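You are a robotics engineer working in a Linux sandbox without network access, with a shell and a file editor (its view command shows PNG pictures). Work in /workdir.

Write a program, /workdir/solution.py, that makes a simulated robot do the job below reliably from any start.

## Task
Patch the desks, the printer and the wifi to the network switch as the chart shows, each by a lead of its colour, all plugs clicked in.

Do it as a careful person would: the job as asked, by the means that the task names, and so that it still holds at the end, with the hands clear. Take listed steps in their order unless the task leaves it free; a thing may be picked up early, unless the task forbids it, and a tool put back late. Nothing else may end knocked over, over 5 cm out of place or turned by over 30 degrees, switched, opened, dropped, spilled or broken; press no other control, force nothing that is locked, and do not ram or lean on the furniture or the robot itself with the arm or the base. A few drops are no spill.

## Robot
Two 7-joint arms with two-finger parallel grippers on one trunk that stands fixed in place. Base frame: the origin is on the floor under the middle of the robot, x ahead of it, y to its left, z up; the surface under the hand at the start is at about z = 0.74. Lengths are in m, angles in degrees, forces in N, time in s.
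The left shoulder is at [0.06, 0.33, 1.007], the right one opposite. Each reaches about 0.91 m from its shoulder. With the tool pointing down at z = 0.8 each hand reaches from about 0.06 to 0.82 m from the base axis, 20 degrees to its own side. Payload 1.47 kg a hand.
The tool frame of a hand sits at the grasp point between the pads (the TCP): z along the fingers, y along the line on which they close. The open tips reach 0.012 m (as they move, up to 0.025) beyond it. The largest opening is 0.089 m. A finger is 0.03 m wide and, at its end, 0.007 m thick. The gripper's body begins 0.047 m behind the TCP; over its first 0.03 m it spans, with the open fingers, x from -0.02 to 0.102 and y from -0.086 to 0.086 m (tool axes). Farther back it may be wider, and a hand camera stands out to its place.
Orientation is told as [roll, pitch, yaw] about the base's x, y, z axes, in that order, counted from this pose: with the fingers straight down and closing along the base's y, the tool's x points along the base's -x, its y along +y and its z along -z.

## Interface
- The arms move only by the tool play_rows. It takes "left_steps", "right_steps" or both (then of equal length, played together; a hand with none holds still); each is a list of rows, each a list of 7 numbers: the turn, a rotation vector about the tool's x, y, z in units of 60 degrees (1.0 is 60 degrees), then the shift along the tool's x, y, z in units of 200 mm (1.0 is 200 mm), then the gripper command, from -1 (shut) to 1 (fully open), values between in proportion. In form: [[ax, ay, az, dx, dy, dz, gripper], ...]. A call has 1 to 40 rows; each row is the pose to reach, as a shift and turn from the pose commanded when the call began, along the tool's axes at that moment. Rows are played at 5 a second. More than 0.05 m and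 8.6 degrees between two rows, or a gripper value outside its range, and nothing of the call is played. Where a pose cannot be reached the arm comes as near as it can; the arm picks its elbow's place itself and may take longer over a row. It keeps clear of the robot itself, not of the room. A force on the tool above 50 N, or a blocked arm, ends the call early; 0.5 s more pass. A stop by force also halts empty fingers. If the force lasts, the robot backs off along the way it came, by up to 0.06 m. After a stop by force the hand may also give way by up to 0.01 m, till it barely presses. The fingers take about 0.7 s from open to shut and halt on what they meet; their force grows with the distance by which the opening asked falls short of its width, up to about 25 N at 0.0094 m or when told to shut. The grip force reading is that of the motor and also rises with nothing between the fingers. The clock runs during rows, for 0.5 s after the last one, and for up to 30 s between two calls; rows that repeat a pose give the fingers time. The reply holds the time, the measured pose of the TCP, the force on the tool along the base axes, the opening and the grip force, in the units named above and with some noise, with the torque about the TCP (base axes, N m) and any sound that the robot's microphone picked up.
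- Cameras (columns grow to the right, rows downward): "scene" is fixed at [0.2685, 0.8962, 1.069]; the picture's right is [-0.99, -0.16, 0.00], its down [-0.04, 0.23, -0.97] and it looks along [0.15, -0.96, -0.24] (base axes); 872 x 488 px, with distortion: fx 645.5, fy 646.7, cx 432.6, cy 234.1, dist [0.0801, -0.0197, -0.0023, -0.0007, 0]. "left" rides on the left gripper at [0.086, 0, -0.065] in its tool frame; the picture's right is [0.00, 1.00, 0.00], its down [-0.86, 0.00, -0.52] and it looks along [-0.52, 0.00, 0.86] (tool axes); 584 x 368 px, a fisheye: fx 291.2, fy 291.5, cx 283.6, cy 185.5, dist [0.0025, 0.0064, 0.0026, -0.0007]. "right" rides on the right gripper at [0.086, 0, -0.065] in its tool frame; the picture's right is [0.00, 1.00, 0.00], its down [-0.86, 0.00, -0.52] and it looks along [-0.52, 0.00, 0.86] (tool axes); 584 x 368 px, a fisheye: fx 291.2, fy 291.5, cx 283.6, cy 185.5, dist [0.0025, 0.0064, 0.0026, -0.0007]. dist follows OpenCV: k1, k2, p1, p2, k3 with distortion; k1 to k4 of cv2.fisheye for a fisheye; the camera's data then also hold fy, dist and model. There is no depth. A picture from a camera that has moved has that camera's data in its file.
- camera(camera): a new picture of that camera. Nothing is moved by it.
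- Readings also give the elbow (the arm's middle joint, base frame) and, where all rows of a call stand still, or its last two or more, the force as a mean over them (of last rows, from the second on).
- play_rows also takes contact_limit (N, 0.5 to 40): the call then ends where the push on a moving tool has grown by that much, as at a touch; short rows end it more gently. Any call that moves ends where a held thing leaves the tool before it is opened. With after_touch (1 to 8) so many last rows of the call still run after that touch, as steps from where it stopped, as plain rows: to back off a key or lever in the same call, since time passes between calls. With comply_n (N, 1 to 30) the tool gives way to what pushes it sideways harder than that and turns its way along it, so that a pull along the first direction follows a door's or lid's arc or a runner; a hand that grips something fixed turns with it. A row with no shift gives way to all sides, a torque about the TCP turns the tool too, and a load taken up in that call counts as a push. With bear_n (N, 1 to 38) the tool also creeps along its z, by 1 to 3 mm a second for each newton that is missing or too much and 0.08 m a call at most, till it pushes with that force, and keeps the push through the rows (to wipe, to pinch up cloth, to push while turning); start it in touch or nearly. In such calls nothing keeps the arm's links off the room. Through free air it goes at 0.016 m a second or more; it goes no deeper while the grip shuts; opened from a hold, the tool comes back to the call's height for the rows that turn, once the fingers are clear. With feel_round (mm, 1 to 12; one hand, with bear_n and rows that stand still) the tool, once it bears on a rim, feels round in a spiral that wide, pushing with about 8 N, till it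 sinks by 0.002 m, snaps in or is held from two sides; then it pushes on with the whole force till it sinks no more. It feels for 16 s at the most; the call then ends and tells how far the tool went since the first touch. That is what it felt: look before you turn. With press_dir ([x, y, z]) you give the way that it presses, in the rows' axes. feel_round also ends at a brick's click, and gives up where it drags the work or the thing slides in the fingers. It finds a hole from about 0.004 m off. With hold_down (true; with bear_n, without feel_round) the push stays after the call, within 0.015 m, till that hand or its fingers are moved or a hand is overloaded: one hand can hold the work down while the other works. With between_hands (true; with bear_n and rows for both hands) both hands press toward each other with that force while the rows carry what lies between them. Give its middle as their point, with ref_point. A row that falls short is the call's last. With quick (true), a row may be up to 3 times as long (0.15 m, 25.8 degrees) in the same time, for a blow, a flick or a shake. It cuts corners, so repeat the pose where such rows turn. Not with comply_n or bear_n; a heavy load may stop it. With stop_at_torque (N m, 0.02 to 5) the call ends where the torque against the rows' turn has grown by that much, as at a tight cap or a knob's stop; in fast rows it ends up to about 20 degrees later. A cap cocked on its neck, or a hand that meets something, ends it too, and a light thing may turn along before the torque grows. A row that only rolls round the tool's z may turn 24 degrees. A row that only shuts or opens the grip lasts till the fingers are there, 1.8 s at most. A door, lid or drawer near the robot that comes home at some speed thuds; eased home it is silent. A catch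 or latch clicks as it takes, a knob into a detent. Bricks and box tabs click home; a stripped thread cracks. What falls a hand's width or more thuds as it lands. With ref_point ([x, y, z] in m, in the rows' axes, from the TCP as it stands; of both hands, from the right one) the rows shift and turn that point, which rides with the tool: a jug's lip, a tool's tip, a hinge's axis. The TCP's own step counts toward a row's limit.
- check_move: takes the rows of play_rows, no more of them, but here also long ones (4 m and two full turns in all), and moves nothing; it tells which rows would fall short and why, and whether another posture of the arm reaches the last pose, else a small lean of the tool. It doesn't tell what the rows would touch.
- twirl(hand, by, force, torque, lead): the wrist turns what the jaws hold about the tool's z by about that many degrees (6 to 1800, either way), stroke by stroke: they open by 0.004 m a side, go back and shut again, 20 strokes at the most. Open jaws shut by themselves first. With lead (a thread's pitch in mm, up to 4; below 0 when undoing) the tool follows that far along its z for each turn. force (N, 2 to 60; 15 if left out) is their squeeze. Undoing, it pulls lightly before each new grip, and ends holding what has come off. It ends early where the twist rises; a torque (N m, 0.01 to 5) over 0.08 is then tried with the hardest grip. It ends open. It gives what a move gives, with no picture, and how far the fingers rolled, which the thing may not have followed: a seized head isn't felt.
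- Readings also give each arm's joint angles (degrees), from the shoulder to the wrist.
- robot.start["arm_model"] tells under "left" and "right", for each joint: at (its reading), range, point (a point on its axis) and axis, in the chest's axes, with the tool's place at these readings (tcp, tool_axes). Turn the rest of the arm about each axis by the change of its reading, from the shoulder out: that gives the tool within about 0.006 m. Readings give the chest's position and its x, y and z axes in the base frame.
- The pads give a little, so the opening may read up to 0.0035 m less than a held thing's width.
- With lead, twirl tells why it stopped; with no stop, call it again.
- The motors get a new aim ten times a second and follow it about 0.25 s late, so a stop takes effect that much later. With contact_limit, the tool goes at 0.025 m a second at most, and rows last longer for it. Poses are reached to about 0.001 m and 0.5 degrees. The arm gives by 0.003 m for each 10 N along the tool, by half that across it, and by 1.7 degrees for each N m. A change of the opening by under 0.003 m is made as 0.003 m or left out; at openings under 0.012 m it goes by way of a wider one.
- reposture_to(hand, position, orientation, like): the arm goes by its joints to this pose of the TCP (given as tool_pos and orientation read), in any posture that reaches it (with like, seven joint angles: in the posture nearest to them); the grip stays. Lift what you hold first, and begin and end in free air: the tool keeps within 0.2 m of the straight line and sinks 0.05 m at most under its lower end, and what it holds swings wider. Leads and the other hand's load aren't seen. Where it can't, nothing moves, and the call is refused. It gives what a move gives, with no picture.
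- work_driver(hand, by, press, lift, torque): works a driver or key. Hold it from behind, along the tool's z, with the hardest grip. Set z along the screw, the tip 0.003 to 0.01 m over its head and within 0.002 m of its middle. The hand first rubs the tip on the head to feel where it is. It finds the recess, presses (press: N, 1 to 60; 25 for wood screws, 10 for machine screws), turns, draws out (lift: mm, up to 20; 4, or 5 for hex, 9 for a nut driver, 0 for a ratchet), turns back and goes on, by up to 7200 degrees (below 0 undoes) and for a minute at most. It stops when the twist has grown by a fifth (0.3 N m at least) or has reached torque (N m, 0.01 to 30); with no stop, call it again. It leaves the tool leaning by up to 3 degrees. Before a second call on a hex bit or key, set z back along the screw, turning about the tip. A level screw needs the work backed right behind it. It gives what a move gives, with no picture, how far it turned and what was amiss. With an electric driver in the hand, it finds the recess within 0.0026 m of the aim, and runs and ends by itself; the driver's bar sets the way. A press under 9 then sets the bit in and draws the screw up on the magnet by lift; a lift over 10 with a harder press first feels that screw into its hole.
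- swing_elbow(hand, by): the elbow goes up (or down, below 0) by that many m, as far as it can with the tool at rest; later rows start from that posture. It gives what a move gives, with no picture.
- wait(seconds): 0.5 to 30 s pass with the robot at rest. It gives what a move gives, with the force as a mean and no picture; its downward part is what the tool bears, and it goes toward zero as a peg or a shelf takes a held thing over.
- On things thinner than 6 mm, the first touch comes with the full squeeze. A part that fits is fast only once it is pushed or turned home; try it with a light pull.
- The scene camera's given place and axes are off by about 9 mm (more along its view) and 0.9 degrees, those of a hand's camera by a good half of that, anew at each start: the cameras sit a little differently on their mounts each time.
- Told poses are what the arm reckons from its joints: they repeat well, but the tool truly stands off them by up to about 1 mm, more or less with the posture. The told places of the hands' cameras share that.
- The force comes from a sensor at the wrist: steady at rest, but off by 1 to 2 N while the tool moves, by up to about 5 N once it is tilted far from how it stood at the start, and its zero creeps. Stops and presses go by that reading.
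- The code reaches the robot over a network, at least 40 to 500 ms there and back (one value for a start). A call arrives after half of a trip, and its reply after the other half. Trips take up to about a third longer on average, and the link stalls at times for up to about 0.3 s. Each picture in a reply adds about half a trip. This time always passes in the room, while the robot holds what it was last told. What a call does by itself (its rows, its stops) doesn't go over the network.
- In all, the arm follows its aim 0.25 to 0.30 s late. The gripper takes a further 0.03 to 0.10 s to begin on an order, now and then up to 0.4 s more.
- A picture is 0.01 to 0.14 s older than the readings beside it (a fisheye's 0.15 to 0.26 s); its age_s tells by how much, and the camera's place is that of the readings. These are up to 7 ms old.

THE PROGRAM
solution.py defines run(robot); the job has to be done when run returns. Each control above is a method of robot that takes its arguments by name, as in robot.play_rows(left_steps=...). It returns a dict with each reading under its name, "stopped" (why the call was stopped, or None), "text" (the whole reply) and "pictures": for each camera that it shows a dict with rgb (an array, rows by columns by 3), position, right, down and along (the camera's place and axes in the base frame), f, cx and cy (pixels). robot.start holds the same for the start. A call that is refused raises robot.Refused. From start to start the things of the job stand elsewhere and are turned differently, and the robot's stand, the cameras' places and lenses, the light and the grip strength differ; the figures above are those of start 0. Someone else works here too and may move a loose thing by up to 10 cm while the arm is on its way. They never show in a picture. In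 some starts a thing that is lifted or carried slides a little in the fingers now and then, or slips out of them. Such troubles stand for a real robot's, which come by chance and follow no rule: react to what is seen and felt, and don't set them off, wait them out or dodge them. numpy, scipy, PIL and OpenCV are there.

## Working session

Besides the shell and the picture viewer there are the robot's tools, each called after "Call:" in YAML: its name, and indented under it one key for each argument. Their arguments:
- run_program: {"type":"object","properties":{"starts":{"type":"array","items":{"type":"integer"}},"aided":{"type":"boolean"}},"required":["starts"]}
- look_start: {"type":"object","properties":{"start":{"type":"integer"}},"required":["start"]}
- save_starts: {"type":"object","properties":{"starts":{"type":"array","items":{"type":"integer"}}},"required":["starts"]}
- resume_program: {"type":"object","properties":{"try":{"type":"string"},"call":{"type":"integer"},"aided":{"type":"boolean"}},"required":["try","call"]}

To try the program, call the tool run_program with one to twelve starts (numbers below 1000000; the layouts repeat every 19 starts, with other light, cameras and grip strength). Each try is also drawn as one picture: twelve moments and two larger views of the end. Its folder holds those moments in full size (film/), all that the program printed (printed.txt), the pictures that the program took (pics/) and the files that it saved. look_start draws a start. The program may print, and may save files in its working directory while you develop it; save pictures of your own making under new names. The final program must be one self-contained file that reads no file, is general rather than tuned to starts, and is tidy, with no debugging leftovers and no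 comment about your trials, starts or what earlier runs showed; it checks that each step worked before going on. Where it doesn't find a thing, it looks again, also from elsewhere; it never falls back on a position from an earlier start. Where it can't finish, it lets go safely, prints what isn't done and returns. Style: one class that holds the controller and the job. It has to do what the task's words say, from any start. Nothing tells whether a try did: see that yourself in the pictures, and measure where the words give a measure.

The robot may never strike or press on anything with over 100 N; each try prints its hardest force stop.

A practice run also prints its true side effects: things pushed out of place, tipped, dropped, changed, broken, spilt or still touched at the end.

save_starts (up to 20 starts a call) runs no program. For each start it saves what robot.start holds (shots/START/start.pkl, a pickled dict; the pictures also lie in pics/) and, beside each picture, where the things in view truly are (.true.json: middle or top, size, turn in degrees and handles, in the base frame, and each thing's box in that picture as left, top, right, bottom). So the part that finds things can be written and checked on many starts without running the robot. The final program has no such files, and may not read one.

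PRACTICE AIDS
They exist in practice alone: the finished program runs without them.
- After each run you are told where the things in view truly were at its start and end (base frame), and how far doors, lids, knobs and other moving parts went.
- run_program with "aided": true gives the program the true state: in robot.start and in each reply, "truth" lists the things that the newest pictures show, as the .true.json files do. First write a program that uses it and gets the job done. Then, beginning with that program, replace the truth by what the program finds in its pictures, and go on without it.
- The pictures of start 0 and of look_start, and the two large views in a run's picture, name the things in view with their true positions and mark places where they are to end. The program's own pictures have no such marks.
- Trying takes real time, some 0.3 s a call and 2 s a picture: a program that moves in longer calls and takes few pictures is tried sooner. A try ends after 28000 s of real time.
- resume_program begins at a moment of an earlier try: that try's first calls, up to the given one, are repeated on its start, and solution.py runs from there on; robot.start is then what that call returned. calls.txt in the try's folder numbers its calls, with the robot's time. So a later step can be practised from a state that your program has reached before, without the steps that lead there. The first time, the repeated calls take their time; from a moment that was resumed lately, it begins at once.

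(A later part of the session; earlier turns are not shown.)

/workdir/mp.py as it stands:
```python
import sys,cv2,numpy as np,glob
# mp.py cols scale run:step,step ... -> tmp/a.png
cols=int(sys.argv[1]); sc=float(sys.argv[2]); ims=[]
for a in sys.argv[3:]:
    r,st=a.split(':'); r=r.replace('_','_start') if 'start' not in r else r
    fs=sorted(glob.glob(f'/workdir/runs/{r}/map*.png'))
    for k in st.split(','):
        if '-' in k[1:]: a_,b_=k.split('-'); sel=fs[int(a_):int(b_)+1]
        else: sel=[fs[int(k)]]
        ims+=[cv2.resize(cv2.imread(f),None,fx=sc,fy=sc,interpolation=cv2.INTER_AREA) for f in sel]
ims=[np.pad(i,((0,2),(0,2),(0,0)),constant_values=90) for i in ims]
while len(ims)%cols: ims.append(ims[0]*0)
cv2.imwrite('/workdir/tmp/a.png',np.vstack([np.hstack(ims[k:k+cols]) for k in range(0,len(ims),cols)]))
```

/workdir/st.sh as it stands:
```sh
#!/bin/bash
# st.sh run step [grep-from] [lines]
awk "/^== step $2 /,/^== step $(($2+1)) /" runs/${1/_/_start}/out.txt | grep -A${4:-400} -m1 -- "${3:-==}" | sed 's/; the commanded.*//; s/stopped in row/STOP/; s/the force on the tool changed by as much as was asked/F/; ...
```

```bash
cd /workdir && sed -n 1,380p src/e_job.py
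```

```text
# ---------------------------------------------------------------- the controller and the job

class Patcher:
    """Moves the two arms and patches the leads.

    A tool pose is x, y, z, roll, pitch and yaw; its yaw counts on past half a turn.
    """

    def __init__(self, robot):
        self.robot, self.reply, self.sounds = robot, robot.start, ""
        self.pose = {hand: np.zeros(6) for hand in HANDS}
        self.pose = {hand: self.measured(hand) for hand in HANDS}
        self.opening = dict.fromkeys(HANDS, LOOK_OPENING)
        self.mounts = {hand: np.zeros(6) for hand in HANDS}
        self.boxes, self.middle, self.labels, self.jobs = {}, None, {}, []
        self.tried = []         # places of earlier grasps that did not patch a lead
        self.patience = 6       # how many more swings may be spent on undoing weaves
        self.in_hand = None     # where the lead that is being worked on was last laid

    # ------------------------------------------------------------ moving

    def measured(self, hand):
        pose = np.array([*self.reply[f"{hand}_tool_pos"], *self.reply[f"{hand}_orientation"]], float)
        pose[5] = self.pose[hand][5] + wrap(pose[5] - self.pose[hand][5])
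        return pose

    def force(self, hand):
        return np.array(self.reply[f"{hand}_ft_force"], float)

    def width(self, hand):
        return self.reply[f"{hand}_opening"]

    def row(self, hand, pose):
        axes = tool_axes(*self.pose[hand][3:])
        turn = Rotation.from_matrix(axes.T @ tool_axes(*pose[3:])).as_rotvec(degrees=True)
        shift = axes.T @ (pose[:3] - self.pose[hand][:3])
        return [*map(float, turn / 60), *map(float, shift / 0.2), 2 * self.opening[hand] / FULL_OPENING - 1]

    def move(self, routes, step=0.045, hold=1, pressing=False, **limits):
        """Take the hands through their poses in straight lines; false if they were stopped or fell short.

        Unless a hand is pressing, and so stands off its aim, its pose is then read anew.
        """
        stops = np.array([[self.pose[hand], *route, *route[-1:] * (max(map(len, routes.values())) - len(route))]
                          for hand, route in routes.items()]).swapaxes(0, 1)
        path = []
        for start, end in itertools.pairwise(stops):
            count = np.linalg.norm((end - start).reshape(-1, 2, 3), axis=-1) / [step, min(600 * step, 8)]
            path += list(np.linspace(start, end, int(np.ceil(max(count.max(), 1))) + 1)[1:])
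        path = np.array(path + path[-1:] * hold)
        self.sounds = ""
        for first in range(0, len(path), 20):
            parts = dict(zip(routes, path[first:first + 20].swapaxes(0, 1)))
            self.reply = self.robot.play_rows(
                **{f"{hand}_steps": [self.row(hand, pose) for pose in part] for hand, part in parts.items()}, **limits)
            self.sounds += " ".join(line for line in self.reply["text"].splitlines() if "heard" in line)
            for hand, part in parts.items():
                self.pose[hand] = part[-1]
            stopped = self.reply["stopped"] or "out of reach" in self.reply["text"]
            if stopped:
                break
        if stopped or not pressing:
            self.pose.update({hand: self.measured(hand) for hand in routes})
        return not stopped

    def go(self, hand, *route, **options):
        return self.move({hand: route}, **options)

    def travel(self, poses, **options):
        """Take the hands through free air, over the file rack if it is in the way; after a stop, up."""
        lines = {hand: np.linspace(self.pose[hand], pose, 16) for hand, pose in poses.items()}
        blocked = [k for k, pose in enumerate(lines.get("right", [])) if self.middle is not None and self.in_rack(pose)]
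        stops = [max(blocked[0] - 1, 0), min(blocked[-1] + 1, 15)] if blocked else []
        routes = {hand: [*(at_height(pose, PARKING_Z) if hand == "right" else pose for pose in line[stops]), line[-1]]
                  for hand, line in lines.items()}
        arrived = self.move(routes, **options)
        if self.reply["stopped"]:
            self.move({hand: [self.pose[hand] + [0, 0, 0.05, 0, 0, 0]] for hand in poses}, step=0.01)
        elbow = self.reply["right_elbow"]
        if self.middle is not None and elbow[1] < self.middle[1] + RACK[1, 1] + 0.05 and elbow[2] < PARKING_Z + 0.1:
            with contextlib.suppress(self.robot.Refused):
                self.reply = self.robot.swing_elbow(hand="right", by=0.15)
        return arrived

    def grip(self, hand, opening):
        self.opening[hand] = opening
        self.go(hand, self.pose[hand], hold=0, pressing=True)

    def holding(self, hand):
        return self.opening[hand] == 0 and self.width(hand) > 0.002

    def carry(self, routes):
        """Move gently among the leads; if something catches, go a little back and give false."""
        for poses in zip(*routes.values()):
            starts = dict(self.pose)
            if not self.move({hand: [pose] for hand, pose in zip(routes, poses)}, step=0.02, hold=0, contact_limit=4):
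                backs = {hand: starts[hand] - self.pose[hand] for hand in routes}
                self.move({hand: [self.pose[hand] + back * 0.02 / max(np.linalg.norm(back[:3]), 0.02)]
                           for hand, back in backs.items()}, step=0.01, hold=0)
                return False
        return True

    def rise(self, hand):
        """Take the empty hand up out of the leads, trying to each side if a cord clings to it."""
        for aside in (0, 90, -90, 180):
            if self.carry({hand: [at_height(self.pose[hand], max(self.pose[hand][2], CARRY_Z))]}):
                return
            pose = self.pose[hand] + [*(0.02 * direction(aside)), 0, 0, 0]
            if self.gripper_clear(pose):
                self.carry({hand: [pose]})

    def lower(self, hand, pose):
        """Go gently down to a pose, or till something is touched and then a little back."""
        route = [at_height(pose, min(pose[2] + above, self.pose[hand][2])) for above in (0.008, 0.0055, 0.0035, 0.0017)]
        if not self.go(hand, *route, pose, step=0.004, hold=0, contact_limit=3):
            self.go(hand, self.pose[hand] + [0, 0, 0.0008, 0, 0, 0], hold=0)

    def parking(self, hand):
        return np.array([0.36, SIDE[hand] * 0.42, PARKING_Z, 0, 0, SIDE[hand] * 60])

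    def park(self):
        """Take both hands aside and raise the elbows, which creep outward as the arms work."""
        self.move({hand: [at_height(self.pose[hand], max(self.pose[hand][2], TRAVEL_Z))] for hand in HANDS}, hold=0)
        if not any(self.travel({hand: self.parking(hand) for hand in HANDS}) for _ in range(3)):
            return
        for hand in HANDS:
            if np.abs(np.array(self.reply[f"{hand}_joint angles"])[[2, 4]]).max() > 15:
                pose = [*map(float, self.parking(hand))]
                with contextlib.suppress(self.robot.Refused):
                    self.reply = self.robot.reposture_to(hand=hand, position=pose[:3], orientation=pose[3:], like=ELBOW_UP)
                self.pose[hand] = self.measured(hand)

    def in_rack(self, pose):
        points = gripper_at(pose) - self.middle
        return np.all((points > RACK[0]) & (points < RACK[1]), axis=1).any()

    def gripper_clear(self, pose, margin=0.003):
        """Whether the gripper keeps off the boxes and the file rack at a pose."""
        return not (self.in_rack(pose) or any(inside_box(box, gripper_at(pose), margin).any() for box in self.boxes.values()))

    def can_stand(self, hand, pose):
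        """Whether a hand can go to a pose, beside the other one if that is holding a plug."""
        return (reaches(hand, pose) and self.gripper_clear(pose)
                and (not self.holding(OTHER[hand]) or hands_apart(hand, pose, self.pose[OTHER[hand]])))

    # ------------------------------------------------------------ looking

    def look(self, hand):
        view = make_view(self.robot.camera(camera=hand)["pictures"][hand], self.mounts[hand])
        view.hand, view.opening = hand, self.width(hand)
        return view

    def look_at_leads(self, hand):
        return add_layers(self.look(hand), self.boxes, self.middle, self.measured(hand))

    def camera_pose(self, centre, pitch, yaw=0.0):
        """The tool pose that puts the hand's camera at a place."""
        return np.array([*(centre - tool_axes(0, pitch, yaw) @ CAMERA_IN_TOOL), 0, pitch, yaw])

    def find_boxes(self):
        """Find the panel and the switch, calibrate the cameras on them and note their labels."""
        for back, aside in ((0, 0), (0.06, 0.08), (0.06, -0.08), (0.12, 0)):
            self.move({hand: [[0.42 - back, 0.04 + aside + SIDE[hand] * 0.16, 0.96, 0, -30, 0]] for hand in HANDS}, hold=2)
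            views = [self.look(hand) for hand in HANDS]
            matches, boxes = zip(*[find_box(view, BOX_OF[view.hand]) for view in views])
            if matches[0] < 0.7 or matches[1] < 0.4 or boxes[0][1] - boxes[1][1] < 0.9 * BOX_SIZE[1]:
                continue
            boxes = dict(zip(HANDS, boxes))
            for distance, pitch, yaw in ((0.20, -30, 0), (0.19, -25, 22), (0.19, -25, -15), (0.19, -5, 0)):
                sight = tool_axes(0, pitch - 20, yaw)[:, 2]
                self.move({hand: [self.camera_pose(boxes[hand][:3] - distance * sight, pitch, yaw)] for hand in HANDS}, hold=2)
                views += [self.look(hand) for hand in HANDS]
                if len(views) == 4:
                    boxes = {view.hand: find_box(view, BOX_OF[view.hand])[1] for view in views[2:]}
            boxes, mounts, agreed = calibrate(views, {BOX_OF[hand]: boxes[hand] for hand in HANDS}, self.mounts)
            if min(agreed.values()) >= 2 * PORTS:
                self.boxes, self.mounts = boxes, mounts
                self.middle = (boxes["panel"][:3] + boxes["switch"][:3]) / 2 - PORT_HEIGHT * UP
                for hand, kind in BOX_OF.items():
                    close = [remount(view, mounts[hand]) for view in views[2:] if view.hand == hand]
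                    self.labels[kind] = port_labels(close, boxes[kind], kind)
                return True
        return False

    def find_jobs(self):
        """Read the chart behind the boxes until two pictures agree."""
        readings = []
        for hand, aside, height, pitch in (("left", 0, 0.35, -54), ("left", 0.03, 0.34, -58), ("left", -0.03, 0.37, -50),
                                           ("right", 0, 0.35, -54), ("right", -0.03, 0.34, -58), ("right", 0.03, 0.37, -50)):
            self.travel({OTHER[hand]: self.parking(OTHER[hand])})
            self.travel({hand: np.array([*(self.middle + [-0.10, aside, height]), 0, pitch, 0])}, hold=2)
            jobs = read_chart(self.look(hand), self.middle, self.labels)
            if jobs and jobs in readings:
                self.jobs = jobs
                break
            readings.append(jobs)
        return bool(self.jobs)

    def map_from(self, views):
        arcs = [self.arc(job) for job in self.jobs if len(job.seated) == 2]
        return map_bench(views, self.middle, arcs)

    def survey(self, attempt):
        """Map the leads from ten places over the bench, which shift from one attempt to the next."""
        shift = 0.02 * min(attempt, 1) * direction(135 * attempt) - [0.01, 0.01, 0] * np.sign([attempt] * 3)
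        self.opening = dict.fromkeys(HANDS, LOOK_OPENING)
        self.park()
        views = []
        for x, y, pitch in ((-0.07, 0.35, 13), (-0.20, 0.25, -6), (-0.13, 0.13, 20), (-0.34, 0.13, 6), (-0.29, 0.31, 10)):
            poses = {}
            for hand in HANDS:
                for nearer in np.arange(0, 0.3, 0.01):
                    centre = self.middle + (shift + [x - nearer, y + nearer / 4, 0.29]) * [1, SIDE[hand], 1]
                    bearing = SIDE[hand] * heading_of(centre + [0.08, 0, 0] - SHOULDER * [1, SIDE[hand], 1])
                    poses[hand] = self.camera_pose(centre, pitch, SIDE[hand] * max(bearing + 12, 0))
                    if stretch(hand, poses[hand]) < REACH:
                        break
            self.travel(poses, hold=2)
            views += [self.look_at_leads(hand) for hand in HANDS]
        return self.map_from(views)

    def look_round(self, hand, pose):
        """Map the surroundings of a grasp with one hand's camera."""
        poses = [self.camera_pose(np.array([*(pose[:2] + 0.085 * direction(pose[5] + side)[:2]), TABLE_Z + 0.23]), 0, pose[5])
                 - [*(0.04 * direction(pose[5])), 0, 0, 0] for side in (0, 60, 120, 180, -120, -60)]
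        poses = [at_height(pose, TRAVEL_Z), *filter(functools.partial(self.can_stand, hand), poses)]
        views = []
        for k in np.unique(np.linspace(0, len(poses) - 1, 4).round().astype(int)):
            self.travel({hand: poses[k]}, hold=2)
            views.append(self.look_at_leads(hand))
        return self.map_from(views)

    def port(self, job, kind):
        return port_place(self.boxes[kind], job.ports[kind])

    def arc(self, job):
        return arc_outline([self.port(job, kind) for kind in self.boxes])

    def seated_pose(self, job, kind):
        heading = self.boxes[kind][3]
        return np.array([*(self.port(job, kind) - (NOSE_TIP - SEATED_DEPTH) * direction(heading)), 0, 0, heading])

    def seated_poses(self, colour):
        return [self.seated_pose(job, kind) for job in self.jobs if job.colour == colour for kind in job.seated]

    def check_seated(self, bench):
        """Reopen the ports that are seen to have lost their plugs."""
        for job in self.jobs:
            for kind in list(job.seated):
                body = self.seated_pose(job, kind)[:3] + lattice([-0.008, -0.004, 0.0], [-0.003, 0.003], [0.0])
                sights = [colours_at(view, body) for view in bench.views if len(steep_part(view, body))]
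                shown = [colours.sum(-1).mean() for colours, seen in sights if seen.all()]
                if len(shown) >= 2 and np.median(shown) < 0.25:
                    job.seated.remove(kind)

    def find_leads(self, bench):
        """The leads that are still to be patched; one that is seated at one end has its job."""
        leads = []
        for colour in range(len(COLOURS)):
            jobs = [job for job in self.jobs if job.colour == colour and len(job.seated) < 2]
            if not jobs:
                continue
            count = sum(2 - len(job.seated) for job in jobs)
            plugs = find_plugs(bench, colour, count, self.seated_poses(colour))
            anchors = [SimpleNamespace(colour=colour, pose=self.seated_pose(job, *job.seated), job=job) for job in jobs if job.seated]
            found = []
            for plug, other, sure in pair_plugs(bench, anchors + plugs, sum(plug.score > 0.45 for plug in plugs) == count):
                lead = make_lead(bench, plug, other, sure)
                if hasattr(plug, "job"):
                    lead.job, lead.plugs = plug.job, {hand: other for hand in HANDS if BOX_OF[hand] not in plug.job.seated}
                if not hasattr(other, "job"):
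                    found.append(lead)
            while len(found) < len(jobs) and not anchors and (ends := find_half(bench, plugs, found) or find_stray(bench, colour, found)):
                found.append(make_lead(bench, *ends, False))
            leads += found
        return leads

    # ------------------------------------------------------------ planning

    def ill_luck(self, pose):
        return 0.6 * sum(np.linalg.norm(pose[:2] - place) < 0.012 for place in self.tried)

    def stances(self, hand, place, heading, tilt=0):
        """The half turns and poses with which a hand can close on a thing lying along a heading."""
        for flip in (0, SIDE[hand] * 180):
            pose = np.array([*place, 0, tilt if flip else -tilt, wrap(heading) + flip])
            if self.can_stand(hand, pose):
                yield flip, pose

    def plan_grasp(self, bench, hand, plug, job, daring=1):
        """A hand's best grasp on a plug, or none if the fingers have no room."""
        tilt = 0 if stretch(hand, self.seated_pose(job, BOX_OF[hand]) + [0, 0, GRIP_HEIGHT, 0, 0, 0]) < REACH else FAR_TILT
        grasps = []
        for back, back_cost in ((0.0085, 0), (0.0045, 0.15), (0.0125, 0.1)):
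            place = plug.pose[:3] - back * direction(plug.pose[5]) + GRIP_HEIGHT * UP
            for (flip, pose), (opening, opening_cost) in itertools.product(
                    self.stances(hand, place, plug.pose[5], tilt), ((0.028, 0), (0.023, 0.1), (0.019, 0.3))):
                risk = clutter(bench, pose, opening, BODY[1]) / 150 + self.ill_luck(pose)
                if risk < daring:
                    grasps.append(SimpleNamespace(hand=hand, plug=plug, flip=flip, pose=pose, opening=opening, back=back, pitch=tilt,
                                                  cost=risk + back_cost + opening_cost + 0.4 * bool(flip)))
        return min(grasps, key=lambda grasp: grasp.cost, default=None)

    def plan_swing(self, first, second, bend):
        """The route that takes the first plug up and aside, its hand leaning out of the second one's way if it can."""
        hand, side = first.hand, SIDE[first.hand]
        route = [at_height(first.pose, SWING_Z) + [*(0.012 * direction(heading_of(bend - first.pose[:2]))), 0, 0, 0]]
        coming = 0.8 * at_height(second.pose, TRAVEL_Z) + 0.2 * self.parking(second.hand)
        for angle in range(0, 91, 5):
            route.append(turned(route[0], bend, side * angle) - [0, 0, 0, 0, 0, 0.5 * side * angle])
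            if route[-1][0] < self.middle[0] - TABLE_DEPTH + 0.01 or not self.can_stand(hand, route[-1]):
                return None
            for lean in (LEAN, LEAN / 2, 0):
                end = leaning(route[-1], first, lean)
                if (np.linalg.norm(end[:2] - second.pose[:2]) > SPREAD + 0.002 * (LEAN - lean) and self.can_stand(hand, end)
                        and all(hands_apart(second.hand, pose, end, 0.035) for pose in (second.pose, coming))):
                    return [route[0], route[len(route) // 2], end]
        return None

    def plan_pickup(self, bench, lead):
        """A grasp on each loose plug, and the first plug's swing."""
        job = self.job_for(lead)
        if lead.job:
            grasp = self.plan_grasp(bench, *next(iter(lead.plugs.items())), job)
            return grasp and SimpleNamespace(grasps=[grasp], swing=[], cost=grasp.cost)
        if not lead.sure or min(plan_at(bench, bench.off_arcs, plug.pose) for plug in lead.plugs.values()) < 0.01:
            return None
        plans = []
        for hand, plug in lead.plugs.items():
            other = lead.plugs[OTHER[hand]]
            first = self.plan_grasp(bench, hand, plug, job)
            second = first and self.plan_grasp(without(bench, [plug]), OTHER[hand], other, job)
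            swing = second and self.plan_swing(first, second, lead.bend)
            if swing:
                cost = (first.cost + second.cost + 2 * np.linalg.norm((swing[-1] - swing[0])[:2])
                        + 2 * underneath(crossings(bench, plug, other, -8)))
                plans.append(SimpleNamespace(grasps=[first, second], swing=swing, cost=cost))
        return min(plans, key=lambda plan: plan.cost, default=None)

    def cord_holds(self, bench, colour, cord, indices):
        """The grasps on a cord at those of these points where it is seen on the table; among the patched leads they cost more."""
        heights = cord_heights(bench, colour, cord)
        for k in indices:
            if np.isnan(heights[k]) or cord[k, 0] < bench.edge:
                continue
            heading = heading_of(cord[k - 2] - cord[k + 2])
            bend = abs(wrap(heading_of(cord[k - 3] - cord[k]) - heading_of(cord[k] - cord[k + 3])))
            for hand, (opening, aside) in itertools.product(HANDS, ((0.02, 0), (0.014, 0), (0.014, 0.0025), (0.014, -0.0025))):
                place = [*cord[k], max(heights[k] - 0.005, TABLE_Z - 0.001) + TIP_LENGTH] + aside * direction(heading + 90)
                for flip, pose in self.stances(hand, place, heading):
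                    cost = (clutter(bench, pose, opening, 0.008) / 120 + self.ill_luck(pose) + bend / 60 + 30 * (0.01 - opening / 2 + abs(aside))
                            + 0.3 * bool(flip) - 0.5 * SIDE[hand] * pose[1] + 60 * max(0.025 - plan_at(bench, bench.off_arcs, pose), 0))
                    yield SimpleNamespace(hand=hand, pose=pose, opening=opening, index=k, cost=cost)

    def awkwardness(self, plugs, bend):
        """How ill plugs at these poses would lie for the two hands, with some allowance for their lying otherwise."""
        cost, grasps = 0.0, []
        for hand, plug in plugs.items():
            place, side = np.array([*plug[:2], TABLE_Z + BODY[2] / 2 + GRIP_HEIGHT]), SIDE[hand]
            stance = next(self.stances(hand, place, plug[5]), None)
            if stance:
                grasps.append(SimpleNamespace(hand=hand, flip=stance[0], pose=stance[1]))
                cost += 0.4 * bool(stance[0]) + 0.8 * (not reaches(hand, stance[1] + [0.015, -side * 0.02, 0, 0, 0, -side * 15]))
            else:
                handy = self.middle + [-0.22, side * 0.12, 0]
                cost += 2 + 8 * np.linalg.norm((place - handy)[:2]) + abs(wrap(plug[5] - side * 30)) / 60
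        orders = sum(bool(self.plan_swing(*order, bend)) for order in (grasps, grasps[::-1])) if len(grasps) == 2 else 0
        return cost + [2.5, 0.3, 0][orders]

    def best_holds(self, bench, lead, part):
        """The best grasp of each kind on the cord by a lead's bend, or behind one of its plugs."""
        if part == "bend":
            cord, best, indices = lead.cord, len(lead.cord) / 2, range(21, len(lead.cord) - 21, 2)
        else:
            cord, best, indices = lead.plugs[part].cord, 0, range(3, 14, 2)
        holds = list(self.cord_holds(bench, lead.colour, cord, indices))
        pinned = part != "bend" and underneath(crossings(bench, lead.plugs[part], lead.plugs[OTHER[part]], -8))
        for hold in holds:
```

```bash
cd /workdir && sed -n 381,730p src/e_job.py
```

```text
            hold.cost += (0.05 if part == "bend" else 0.1) * abs(hold.index - best) + 2 * pinned
        holds.sort(key=lambda hold: -hold.cost)
        return [*{(hold.hand, hold.pose[5] // 60, hold.index < best): hold for hold in holds}.values()]

    def plan_move(self, bench, lead):
        """How to move a lead that cannot be picked up: draw it from under the patched ones, or swing a plug to its hand."""
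        room = room_plan(without(bench, lead.plugs.values()))
        moves = [*draws(lead)] + [move for part, plug in lead.plugs.items() for move in swings(lead, part)
                                  if plan_at(bench, bench.off_arcs, np.vstack([plug.pose[:2], plug.cord])).min() > 0]
        holds = {part: self.best_holds(bench, lead, part) for part in ("bend", *HANDS)}
        for move in moves:
            move.undone = lead.woven and lead.woven - weave_after(lead, move)
            move.cost += move_cost(bench, room, lead, move) - move.undone - 12 * (move.undone > 0)
        best = SimpleNamespace(cost=50, route=None)
        for move, hold in sorted([(move, hold) for move in moves for hold in holds[move.part]],
                                 key=lambda pair: pair[0].cost + pair[1].cost):
            if move.cost + hold.cost > best.cost:
                break
            route = [turned(hold.pose, lead.bend, part * move.turn) + [*(part * move.shift), move.lift, 0, 0, 0]
                     for part in (0, 0.5, 1)]
            if all(self.can_stand(hold.hand, pose) for pose in [*route, at_height(route[-1], TABLE_Z + TIP_LENGTH)]):
                cost = move.cost + hold.cost + (move.undone <= 0 and self.awkwardness(move.plugs, lead.bend + move.shift))
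                if cost < best.cost:
                    best = SimpleNamespace(cost=cost, hold=hold, route=route, move=move)
        return best if best.route else None

    def job_for(self, lead):
        """A lead's own job, or else the widest open one of its colour, whose cord will cover least."""
        jobs = [job for job in self.jobs if job.colour == lead.colour and not job.seated]
        return lead.job or max(jobs, key=lambda job: np.ptp(self.arc(job)[:, 1]), default=None)

    def rank(self, bench, leads):
        """Order the leads from the top down; first the one in hand, then those that would be worst off under patched cords."""
        off_zone = distances(bench, zone_plan(bench, [self.arc(job) for job in self.jobs]))
        under = np.zeros((len(leads), len(leads)))
        for k, lead in enumerate(leads):
            met = [crossings(bench, lead, other) if other is not lead else [] for other in leads]
            weaves = [weave(crossed) if self.patience > 0 else 0 for crossed in met]
            lead.crossed, lead.woven = [pair for pair in zip(leads, met) if pair[1]], sum(weaves)
            under[k] = np.where(weaves, 0, [underneath(essential(crossed)) + 0.3 * underneath(crossed) for crossed in met])
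        beneath = np.clip(2 * (under - under.T) - 0.5, 0, 1)
        urgencies = np.zeros(len(leads))
        for k, lead in enumerate(leads):
            exposed = min(plan_at(bench, off_zone, plug.pose) for plug in lead.plugs.values()) < 0.02
            trapped = plan_at(bench, off_zone, lead.bend) < 0.02
            span = np.ptp(self.arc(self.job_for(lead))[:, 1])
            urgencies[k] = 6 if trapped else exposed * (1.75 + 5 * span)
        for k, lead in enumerate(leads):
            lead.pickup = self.plan_pickup(bench, lead)
            in_hand = self.in_hand is not None and np.linalg.norm(lead.cord - self.in_hand, axis=1).min() < 0.025
            lead.cost = ((lead.pickup.cost if lead.pickup else 0) - 50 * bool(lead.job) - 4 * in_hand
                         + 10 * beneath[k].sum() + 6 * bool(lead.woven)
                         - urgencies[k] - (beneath[:, k] * urgencies).max()
                         + 0.7 * sum(np.linalg.norm(lead.cord - place, axis=1).min() < 0.012 for place in self.tried))
        return sorted(leads, key=lambda lead: lead.cost)

    # ------------------------------------------------------------ handling

    def approach(self, hand, pose, opening):
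        """Bring a hand over a pose while the other one, if empty, keeps aside."""
        self.opening[hand] = opening
        poses = {other: self.parking(other) for other in HANDS if not self.holding(other)}
        above = at_height(pose, max(pose[2] + 0.07, TABLE_Z + 0.105))
        if not (self.travel({**poses, hand: at_height(pose, TRAVEL_Z)}, hold=0) and self.go(hand, above, hold=2)):
            return False
        miss = self.pose[hand] - above
        return np.linalg.norm(miss[:3]) < 0.006 and np.linalg.norm(miss[3:]) < 3

    def take(self, hand, pose):
        """Come down round a thing and shut the fingers; give the width held, or zero if stopped too high."""
        self.lower(hand, pose)
        if self.pose[hand][2] > pose[2] + 0.004:
            return 0.0
        self.grip(hand, 0.0)
        return self.width(hand)

    def let_go(self, hand, opening):
        self.grip(hand, opening)
        self.rise(hand)

    def put_down(self, hand):
        """Lower what a hand holds where it is, and let go."""
        if self.holding(hand):
            self.lower(hand, at_height(self.pose[hand], TABLE_Z + TIP_LENGTH + 0.002))
        self.in_hand = self.pose[hand][:2]
        self.grip(hand, self.width(hand) + 0.01)
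        self.carry({hand: [self.pose[hand] + [0, 0, 0.018, 0, 0, 0]]})
        self.let_go(hand, 0.055)

    def tip_over(self, hand):
        """Roll a held plug that lies on its side, now one way and now the other, and let it drop onto its face."""
        start = self.pose[hand]
        plug = np.array([*start[:2], TABLE_Z + 0.03])
        for roll in np.array([1, -1, 0.8, -0.8]) * (65 if len(self.tried) % 2 else -65):
            route = [np.array([*(plug - GRIP_HEIGHT * tool_axes(part * roll, *start[4:])[:, 2]), part * roll, *start[4:]])
                     for part in (0, 0.5, 1)]
            if all(self.can_stand(hand, pose) for pose in route):
                self.carry({hand: route})
                self.grip(hand, 0.03)
                self.carry({hand: [self.pose[hand] + [0, 0, 0.05, 0, 0, 0], at_height(start, CARRY_Z)]})
                break
        self.tried.append(start[:2])

    def pick(self, bench, grasp):
        """Check from above that a plug is still there, and grip it; note its place in the hand."""
        hand, plug = grasp.hand, grasp.plug
        if not self.approach(hand, grasp.pose, grasp.opening):
            return False
        view = self.look_at_leads(hand)
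        found = fit_plug([view, *bench.views], plug.colour, plug.pose, 0.6, 5).pose
        if plug_scores([view], plug.colour, found[None])[0] < 0.3:
            return False
        if found[2] < TABLE_Z + 0.0075:
            found[2], found[4] = TABLE_Z + BODY[2] / 2, 0.0
        turn = wrap(found[5] - plug.pose[5])
        pose = np.array([*(found[:3] - grasp.back * direction(found[5]) + GRIP_HEIGHT * UP), *grasp.pose[3:5], grasp.pose[5] + turn])
        self.go(hand, at_height(pose, self.pose[hand][2] - 0.015), hold=0)
        width = self.take(hand, pose)
        if 0.0151 < width < 0.019:      # gripped aslant; a deeper grip sets it straight
            self.grip(hand, width + 0.005)
            width = self.take(hand, at_height(pose, max(pose[2] - 0.003, TABLE_Z + TIP_LENGTH + 0.002)))
        if not 0.0134 < width < 0.0165:
            if 0.011 < width < 0.0134:
                self.tip_over(hand)
            self.let_go(hand, grasp.opening)
            return False
        offset = (found[:3] - self.measured(hand)[:3]) @ plug_axes(np.array([0, 0, 0, 0, -grasp.pitch, found[5]]))
        grasp.ahead, grasp.below, grasp.rests = offset[0], -offset[2], [at_height(pose, SWING_Z)]
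        return True

    def find_partner(self, grasp, others):
        """Map the second plug of a lead anew, as the first one may have dragged it along, but not up to another lead's."""
        colour, place = grasp.plug.colour, grasp.plug.pose[:2]
        bench = self.look_round(grasp.hand, grasp.pose)
        radius = min([0.11, *(0.6 * np.linalg.norm(other.pose[:2] - place) for other in others if other.colour == colour)])
        plugs = [plug for plug in find_plugs(bench, colour, 3, self.seated_poses(colour))
                 if np.linalg.norm(plug.pose[:2] - place) < radius]
        return bench, min(plugs, key=lambda plug: np.linalg.norm(plug.pose[:2] - place), default=None)

    def pick_up(self, bench, plan, job, others):
        """Take each loose plug of a lead in its hand; give the grasps that were made."""
        first, second = plan.grasps[0], plan.grasps[-1]
        if not self.pick(bench, first):
            return []
        if first is second:
            return [first]
        first.rests = np.linspace(plan.swing[0], leaning(plan.swing[2], first, 0), 9)
        further = leaning(plan.swing[-1] + 0.4 * (plan.swing[-1] - plan.swing[-2]), first, 2 * LEAN)
        for route in (plan.swing, [further] if self.can_stand(first.hand, further) else []):
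            if not (route and self.carry({first.hand: route}) and self.holding(first.hand)):
                break
            near, plug = self.find_partner(second, others)
            grasp = plug and self.plan_grasp(near, second.hand, plug, job, daring=3)
            if grasp and self.pick(near, grasp):
                return [first, grasp]
            self.go(second.hand, at_height(self.pose[second.hand], TRAVEL_Z))
        return [first]

    def aiming(self, grasp, job, aim):
        """The tool pose that gives the held plug an aim at its port."""
        kind = BOX_OF[grasp.hand]
        heading = self.boxes[kind][3]
        nose = self.port(job, kind) + plug_axes(np.array([0, 0, 0, 0, 0, heading])) @ aim[:3]
        axes = plug_axes(np.array([0, 0, 0, aim[3], aim[4] - grasp.pitch, heading]))
        pitch = np.radians(grasp.pitch)
        place = nose - axes @ [grasp.ahead + NOSE_TIP * np.cos(pitch), 0, -grasp.below - NOSE_TIP * np.sin(pitch)]
        sign = -1 if grasp.flip else 1
        return np.array([*place, sign * aim[3], sign * (aim[4] - grasp.pitch), heading + grasp.flip])

    def push(self, grasp, job, aim):
        """Push the held plug into its port, rocking it if it binds; give its depth, infinite at the click."""
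        hand = grasp.hand
        start = self.aiming(grasp, job, aim - 0.004 * INWARD)
        self.go(hand, start, step=0.005)
        rest, give = self.force(hand), np.zeros(5)
        depth, reached, rock, rocks = 0.008, 0.006, 0, [2.5, -2.5, 5, -5, 0, 0, 0]
        while rocks:
            pose = self.aiming(grasp, job, aim + give + [depth, 0, 0, 0, rock] - (depth - reached) * SAG)
            moved = self.go(hand, pose, step=0.004, hold=0, pressing=True)
            if "snap" in self.sounds:
                return np.inf
            load, reached = self.force(hand) - rest, self.measured(hand)[0] - start[0] - 0.004
            if not moved or reached > SEATED_DEPTH + 0.005 or (-load[0] > 10 and reached < 0.0055):
                break
            if -load[0] > 14:
                rock = rocks.pop(0)
            limit = 18 if reached < CATCH_DEPTH else 24 if len(rocks) > 3 else 34
            depth += min(0.003, (limit + load[0]) / 2000)
            give[1:3] += load[1:] * 0.0002
        self.go(hand, self.measured(hand), start, step=0.004, hold=0)
        return reached

    def push_home(self, grasp, job):
        """Try aims around the one that took the held plug deepest, until it clicks."""
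        best, deepest, tried = np.array([0, 0, 0.0005, 0, 0]), -np.inf, []
        for _ in SEARCH:
            aim = next(aim for aim in best + SEARCH if not any(np.allclose(aim, other) for other in tried))
            if not self.gripper_clear(self.aiming(grasp, job, aim + (SEATED_DEPTH - 0.002) * INWARD), 0.0):
                depth = 0.0
            elif (depth := self.push(grasp, job, aim)) > SEATED_DEPTH + 0.005 or self.width(grasp.hand) < 0.011:
                return depth == np.inf
            if depth > deepest + 0.0007:
                best, deepest = aim, depth
            tried.append(aim)
        return False

    def present(self, grasps, job):
        """Lift the held lead, away from the table's edge and over the others, and bring its plugs before their ports."""
        poses = {grasp.hand: self.aiming(grasp, job, np.zeros(5)) for grasp in grasps}
        inward = max(0, *(self.middle[0] - TABLE_DEPTH + 0.13 - self.pose[hand][0] for hand in poses))
        if not (all(map(self.holding, poses)) and self.carry({
                hand: [at_height(self.pose[hand], SWING_Z + 0.015), at_height(self.pose[hand], TRAVEL_Z) + [inward, 0, 0, 0, 0, 0]]
                for hand in poses})):
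            return False
        if len(grasps) == 2 and not (self.carry({hand: [at_height(self.pose[hand], HANGING_Z)] for hand in poses}) and self.travel(
                {hand: at_height(pose - [0.16, 0, 0, 0, 0, 0], HANGING_Z) for hand, pose in poses.items()}, step=0.025)):
            return False
        return self.carry({hand: [at_height(pose - [0.024, 0, 0, 0, 0, 0], CARRY_Z)] for hand, pose in poses.items()})

    def insert(self, grasp, job):
        """Look how a plug lies in the hand, seat it, and let go of it."""
        hand = grasp.hand
        if not grasp.flip:
            self.go(hand, self.pose[hand], hold=0)
            plug_in_hand(self.look(hand), self.measured(hand), grasp)
        ready = self.aiming(grasp, job, -0.009 * INWARD)
        if not (self.gripper_clear(ready) and self.carry({hand: [at_height(ready, ready[2] + 0.02)]})):
            return False
        self.lower(hand, ready)
        if self.pose[hand][2] > ready[2] + 0.004 or not self.push_home(grasp, job):
            self.carry({hand: [at_height(ready - [0.005, 0, 0, 0, 0, 0], CARRY_Z)]})
            return False
        job.seated.add(BOX_OF[hand])
        self.go(hand, self.measured(hand), hold=0, pressing=True)
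        self.let_go(hand, 0.021)
        return True

    def front_rests(self, grasp, job):
        """Poses over the front of the table to which a held plug can go with its lead's other end seated."""
        hand, side = grasp.hand, SIDE[grasp.hand]
        poses = [np.array([self.middle[0] - 0.255, self.port(job, BOX_OF[OTHER[hand]])[1] + side * aside, SWING_Z,
                           0, 0, side * 60 + grasp.flip]) for aside in np.linspace(0.12, 0.26, 8)]
        return [pose for pose in poses if reaches(hand, pose)] or poses[-1:]

    def lay_aside(self, bench, grasps):
        """Take the empty hands away and lay each plug that is still held on the roomiest of its resting places."""
        for hand in HANDS:
            if not self.holding(hand):
                self.let_go(hand, 0.021)
                self.go(hand, at_height(self.pose[hand], max(self.pose[hand][2], TRAVEL_Z)), hold=0)
                self.travel({hand: self.parking(hand)})
        held, room, routes = [grasp for grasp in grasps if self.holding(grasp.hand)], room_plan(bench), {}
        for grasp in held:
            start = self.pose[grasp.hand]
            rest = grasp.rests[cramp(bench, room, np.array(grasp.rests)[:, [0, 1, 5]] - [0, 0, grasp.flip]).argmin()]
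            routes[grasp.hand] = [*(at_height(pose, HANGING_Z if len(held) == 2 else start[2]) for pose in (start, rest)), rest]
        if routes and not self.carry(routes):
            self.carry({hand: route[-1:] for hand, route in routes.items()})
        for hand in routes:
            self.put_down(hand)

    def patch_lead(self, bench, lead, leads):
        """Take a lead up by its plugs and seat them."""
        job = self.job_for(lead)
        others = [plug for other in leads if other is not lead for plug in other.plugs.values()]
        grasps = self.pick_up(bench, lead.pickup, job, others)
        if len(grasps) == len(lead.plugs) and self.present(grasps, job):
            for grasp in grasps:
                if not (all(self.holding(g.hand) or BOX_OF[g.hand] in job.seated for g in grasps) and self.insert(grasp, job)):
                    break
        if len(job.seated) == 2:
            self.in_hand = None
            return
        self.tried += [grasp.pose[:2] for grasp in lead.pickup.grasps]
        for grasp in grasps if job.seated else ():
            grasp.rests = self.front_rests(grasp, job)
        self.lay_aside(without(bench, lead.plugs.values()), grasps)

    def drag(self, plan):
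        """Take a lead by its cord along a route, and lay it down."""
        hand, pose = plan.hold.hand, plan.hold.pose
        self.tried.append(pose[:2])
        self.patience -= plan.move.undone > 0
        if self.approach(hand, pose, plan.hold.opening):
            if 0.002 < self.take(hand, pose) < 0.007:
                self.carry({hand: plan.route})
                self.put_down(hand)
            else:
                self.let_go(hand, plan.hold.opening)

    def unplug(self, bench, job):
        """Take out the one seated plug of a lead whose other plug cannot be got at."""
        hand = next(hand for hand in HANDS if BOX_OF[hand] in job.seated)
        pose = self.seated_pose(job, BOX_OF[hand]) + [-0.0085, 0, GRIP_HEIGHT, 0, 0, 0]
        if self.approach(hand, pose, 0.021) and self.take(hand, pose) > 0.011:
            self.go(hand, pose - [0.035, 0, 0, 0, 0, 0], step=0.004)
            if self.holding(hand):
                job.seated.clear()
        grasp = SimpleNamespace(hand=hand, flip=0)
        grasp.rests = self.front_rests(grasp, job)
        if job.seated:
            self.grip(hand, 0.021)
        self.lay_aside(bench, [grasp])

    # ------------------------------------------------------------ the job

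    def advance(self, bench):
        """Patch a lead, or bring one to where that can be done; false if there is no way."""
        leads = [lead for lead in self.find_leads(bench) if self.job_for(lead)]
        options = []
        for lead in self.rank(bench, leads):
            if options and lead.cost > min(options)[0] and not lead.woven:
                continue
            if lead.pickup:
                options.append((lead.cost, len(options), functools.partial(self.patch_lead, bench, lead, leads)))
            elif lead.job:
                options.append((lead.cost, len(options), functools.partial(self.unplug, bench, lead.job)))
            if (lead.woven or not lead.pickup) and not lead.job and (plan := self.plan_move(bench, lead)):
                options.append((lead.cost + plan.cost, len(options), functools.partial(self.drag, plan)))
        if options:
            min(options)[2]()
        return bool(options)

    def patch(self):
        """Work through the chart, surveying the bench before each move and after the last."""
        fruitless = 0
        for _ in range(8 * len(self.jobs)):
            bench = self.survey(fruitless)
            self.check_seated(bench)
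            if all(len(job.seated) == 2 for job in self.jobs) or fruitless > 5:
                break
            fruitless = 0 if self.advance(bench) else fruitless + 1

    def run(self):
        if not self.find_boxes():
            print("Not done: the panel and the switch were not found.")
        elif not self.find_jobs():
            print("Not done: the chart could not be read.")
        else:
            self.patch()
        self.park()
        for job in self.jobs:
            if len(job.seated) < 2:
                print(f"Not done: the {COLOURS[job.colour]} lead from panel port {job.ports['panel'] + 1} "
                      f"to switch port {job.ports['switch'] + 1}.")


def run(robot):
    Patcher(robot).run()
```

```bash
cd /workdir && for r in 58 59 60 63 64 65 68 70 72 73 74 75; do echo $r $(stat -c '%y' runs/027_start$r/solution.py | cut -c12-19) $(stat -c '%y' runs/027_start$r/step00.pkl | cut -c12-19) $(stat -c '%y' runs/027_start$r/out.txt | cut -c12-19) $(tail -c 300 runs/027_start$r/printed.txt | tr '\n' ' '); done; dmesg 2>/dev/null | tail; cat /sys/fs/cgroup/memory.events 2>/dev/null; cat /sys/fs/cgroup/memory.peak; uptime; cat rp.py; cat t30.py; tail -3 runs/027_start64/calls.txt | cut -c1-200
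```

```text
58 06:08:39 06:10:30 07:07:21 END steps=26 seated=14 t=2014.9 real=3521 cpu=302
59 06:09:13 06:12:07 07:06:26 END steps=18 seated=16 t=1880.0 real=3432 cpu=260
60 06:08:59 06:11:58 06:25:55
63 06:08:59 06:11:43 07:00:48 END steps=15 seated=16 t=1595.0 real=3107 cpu=235
64 06:09:16 06:11:58 06:16:19
65 06:08:55 06:11:52 06:13:41
68 06:09:17 06:13:46 07:01:59 END steps=14 seated=16 t=1494.3 real=3161 cpu=219
70 06:09:12 06:12:12 06:25:55
72 06:08:56 06:12:08 07:49:47 END steps=32 seated=12 t=2516.6 real=6050 cpu=416
73 06:08:39 06:13:11 07:07:58 END steps=17 seated=16 t=1876.9 real=3558 cpu=244
74 06:08:42 06:11:46 06:27:30
75 06:08:42 06:13:26 07:03:41 END steps=15 seated=16 t=1800.3 real=3297 cpu=234
 07:59:02 up  2:28,  0 users,  load average: 0.00, 0.05, 0.17
import glob
exec(''.join(open(f).read() for f in sorted(glob.glob('/workdir/src/[a-z]_*.py'))))
import json,glob
def tile(ims,cols,name='/workdir/tmp/a.png'):
    H=max(i.shape[0] for i in ims); W=max(i.shape[1] for i in ims)
    ims=[np.pad(i,((0,H+2-i.shape[0]),(0,W+2-i.shape[1]),(0,0)),constant_values=90) for i in ims]
    while len(ims)%cols: ims.append(ims[0]*0)
    cv2.imwrite(name,np.vstack([np.hstack(ims[k:k+cols]) for k in range(0,len(ims),cols)]))
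def rdir(r): return '/workdir/runs/'+(r if 'start' in r else r.replace('_','_start'))
def pics(r,hand): return sorted(glob.glob(f'{rdir(r)}/pics/*_{hand}.png'))
def rdpic(f):
    d=json.load(open(f[:-3]+'json')); d['rgb']=cv2.imread(f)[:,:,::-1]; return d
def rgb_of(r,e):
    if 'png' in e: return cv2.imdecode(e['png'],1)
    for f in pics(r,e['hand']):
        if np.allclose(json.load(open(f[:-3]+'json'))['position'],e['pic']['position'],atol=6e-5) and abs(json.load(open(f[:-3]+'json'))['age_s']-e['pic']['age_s'])<1e-3: return rdpic(f)['rgb']
def load(r,step):
    D=pickle.load(open(f'{rdir(r)}/step{step:02d}.pkl','rb')); st=D['state']
    p=Dev.__new__(Dev); p.tried=[]; p.in_hand=None; vars(p).update(st); p.opening=dict.fromkeys(HANDS,0.014); p.plugs=[]; p.marks=[]; V=[]
    for e in D['shots']:
        v=make_view({**e['pic'],'rgb':rgb_of(r,e)},p.mounts[e['hand']]); v.hand=e['hand']; v.opening=e['opening']; v.n=e['n']
        V.append(add_layers(v,p.boxes,p.middle,e['tool']))
    return p,V
exec(open('/workdir/rp.py').read())
# t30.py cols scale run:step ... : plan offline, with the full zone drawn
ims=[]
for a in sys.argv[3:]:
    r,k=a.split(':')
    try: p,V=load(r,int(k))
    except Exception as e: print(a,e); continue
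    t=time.time(); print('###',a)
    p.flush=lambda:None
    B=p.map_from(V[:10]); p.bench=B
    Patcher.patch_lead=lambda *a:None; Patcher.drag=lambda *a:None; p.unplug=lambda b,j:print('UNPLUG')
    p.advance(B); print('time',round(time.time()-t,1))
    im=draw(B,p.plugs,p.marks,title=a)
    z=cv2.resize(zone_plan(B,[p.arc(j) for j in p.jobs]),None,fx=2,fy=2)[::-1,::-1]
    im=np.maximum(im,(z*45)[...,None].astype(np.uint8))
    ims.append(cv2.resize(im,None,fx=float(sys.argv[2]),fy=float(sys.argv[2]),interpolation=cv2.INTER_AREA))
tile(ims,int(sys.argv[1]))
100 199.3 s play_rows
101 199.7 s camera
102 200.6 s cameracat: /sys/fs/cgroup/memory.peak: No such file or directory
```

```bash
cd /workdir && python3 mp.py 3 0.7 027_58:0,12,16,17,18,19,20,21,22; ./st.sh 027_58 20 "lead|under|pairs" 10; python3 sm.py 027_60 027_70 027_74
```

```text
##### 027_60
0 s0 unweaverR lk3(0.51,0.00)>(0.49,-0.06,-13)c-11 w4.1
1 s0 swinglG rk7(0.50,-0.04)>(0.50,-0.01,-12)c2.8 w4.3
2 s0 PATCHG4 L(0.56,-0.02,z6,h-7) w14.5 fp(0.55,-0.09,h-19) fp(0.55,-0.09,h-21) LAY_ASIDE
3 s0 drawG lk29(0.39,0.00)>(0.36,-0.02,-2)c3.0 w4.3
4 s0 swingrG rk3(0.48,-0.07)>(0.48,-0.10,-16)c1.4 w4.3
5 s0 PATCHG4 L(0.52,-0.01,z7,h6) w14.5 fp(0.51,-0.11,h-19) R(0.51,-0.11,z7,h-19) w14.5 ok ok
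6 s2 drawB rk33(0.40,-0.15)>(0.34,-0.10,-3)c1.8 w4.3
7 s2
##### 027_70
0 s0 unweavelB lk3(0.45,0.12)>(0.46,0.27,15)c-11 w4.4
1 s0 unweavelG lk7(0.49,0.14)>(0.46,0.21,4)c-10 w4.4
2 s0 miss:y unweaverB lk3(0.42,0.08)>(0.46,0.17,-10)c-11 w4.0
3 s0 swingrY lk13(0.46,0.19)>(0.48,0.11,-12)c4.1 w0.0
4 s0 swingrY lk13(0.46,0.19)>(0.49,0.11,-14)c4.3 w4.4
5 s0 PATCHY6 L(0.56,0.26,z6,h25) w0.0 NOpick LAY_ASIDE
6 s0 PATCHY6 L(0.56,0.26,z6,h25) w0.0 NOpick LAY_ASIDE
7 s0 swingrY lk3(0.55,0.10)>(0.53,0.07,-25)c2.0 w4.4
8 s0 swingrY lk3(0.53,0.07)>(0.55,0.10,-17)c2.0 w4.4
9 s0 swingrY lk5(0.54,0.10)>(0.53,0.08,-26)c2.0 w4.4
10 s0
##### 027_74
0 s0 unweaverB rk3(0.54,-0.13)>(0.52,-0.18,-16)c-11 w4.4
1 s0 swinglG rk3(0.55,-0.15)>(0.59,-0.08,13)c3.0 w4.4
2 s0 PATCHG4 L(0.63,-0.07,z6,h12) w0.0 NOpick LAY_ASIDE
3 s0 drawG rk35(0.43,-0.09)>(0.31,-0.02,-11)c3.4 w4.0
4 s0 PATCHG4 R(0.46,-0.15,z6,h-28) w14.7 fp(0.50,-0.05,h-10) L(0.50,-0.05,z6,h-10) w0.0 NOpick LAY_ASIDE
5 s0 PATCHG4 R(0.43,-0.16,z6,h-35) w14.7 fp(0.50,-0.05,h-11) L(0.50,-0.05,z6,h-11) w0.0 NOpick LAY_ASIDE
6 s0 drawG rk23(0.37,-0.03)>(0.37,-0.00,-27)c7.5 w0.0
7 s0 drawG rk23(0.37,-0.03)>(0.37,-0.00,-27)c8.1 w8.4
8 s0
```

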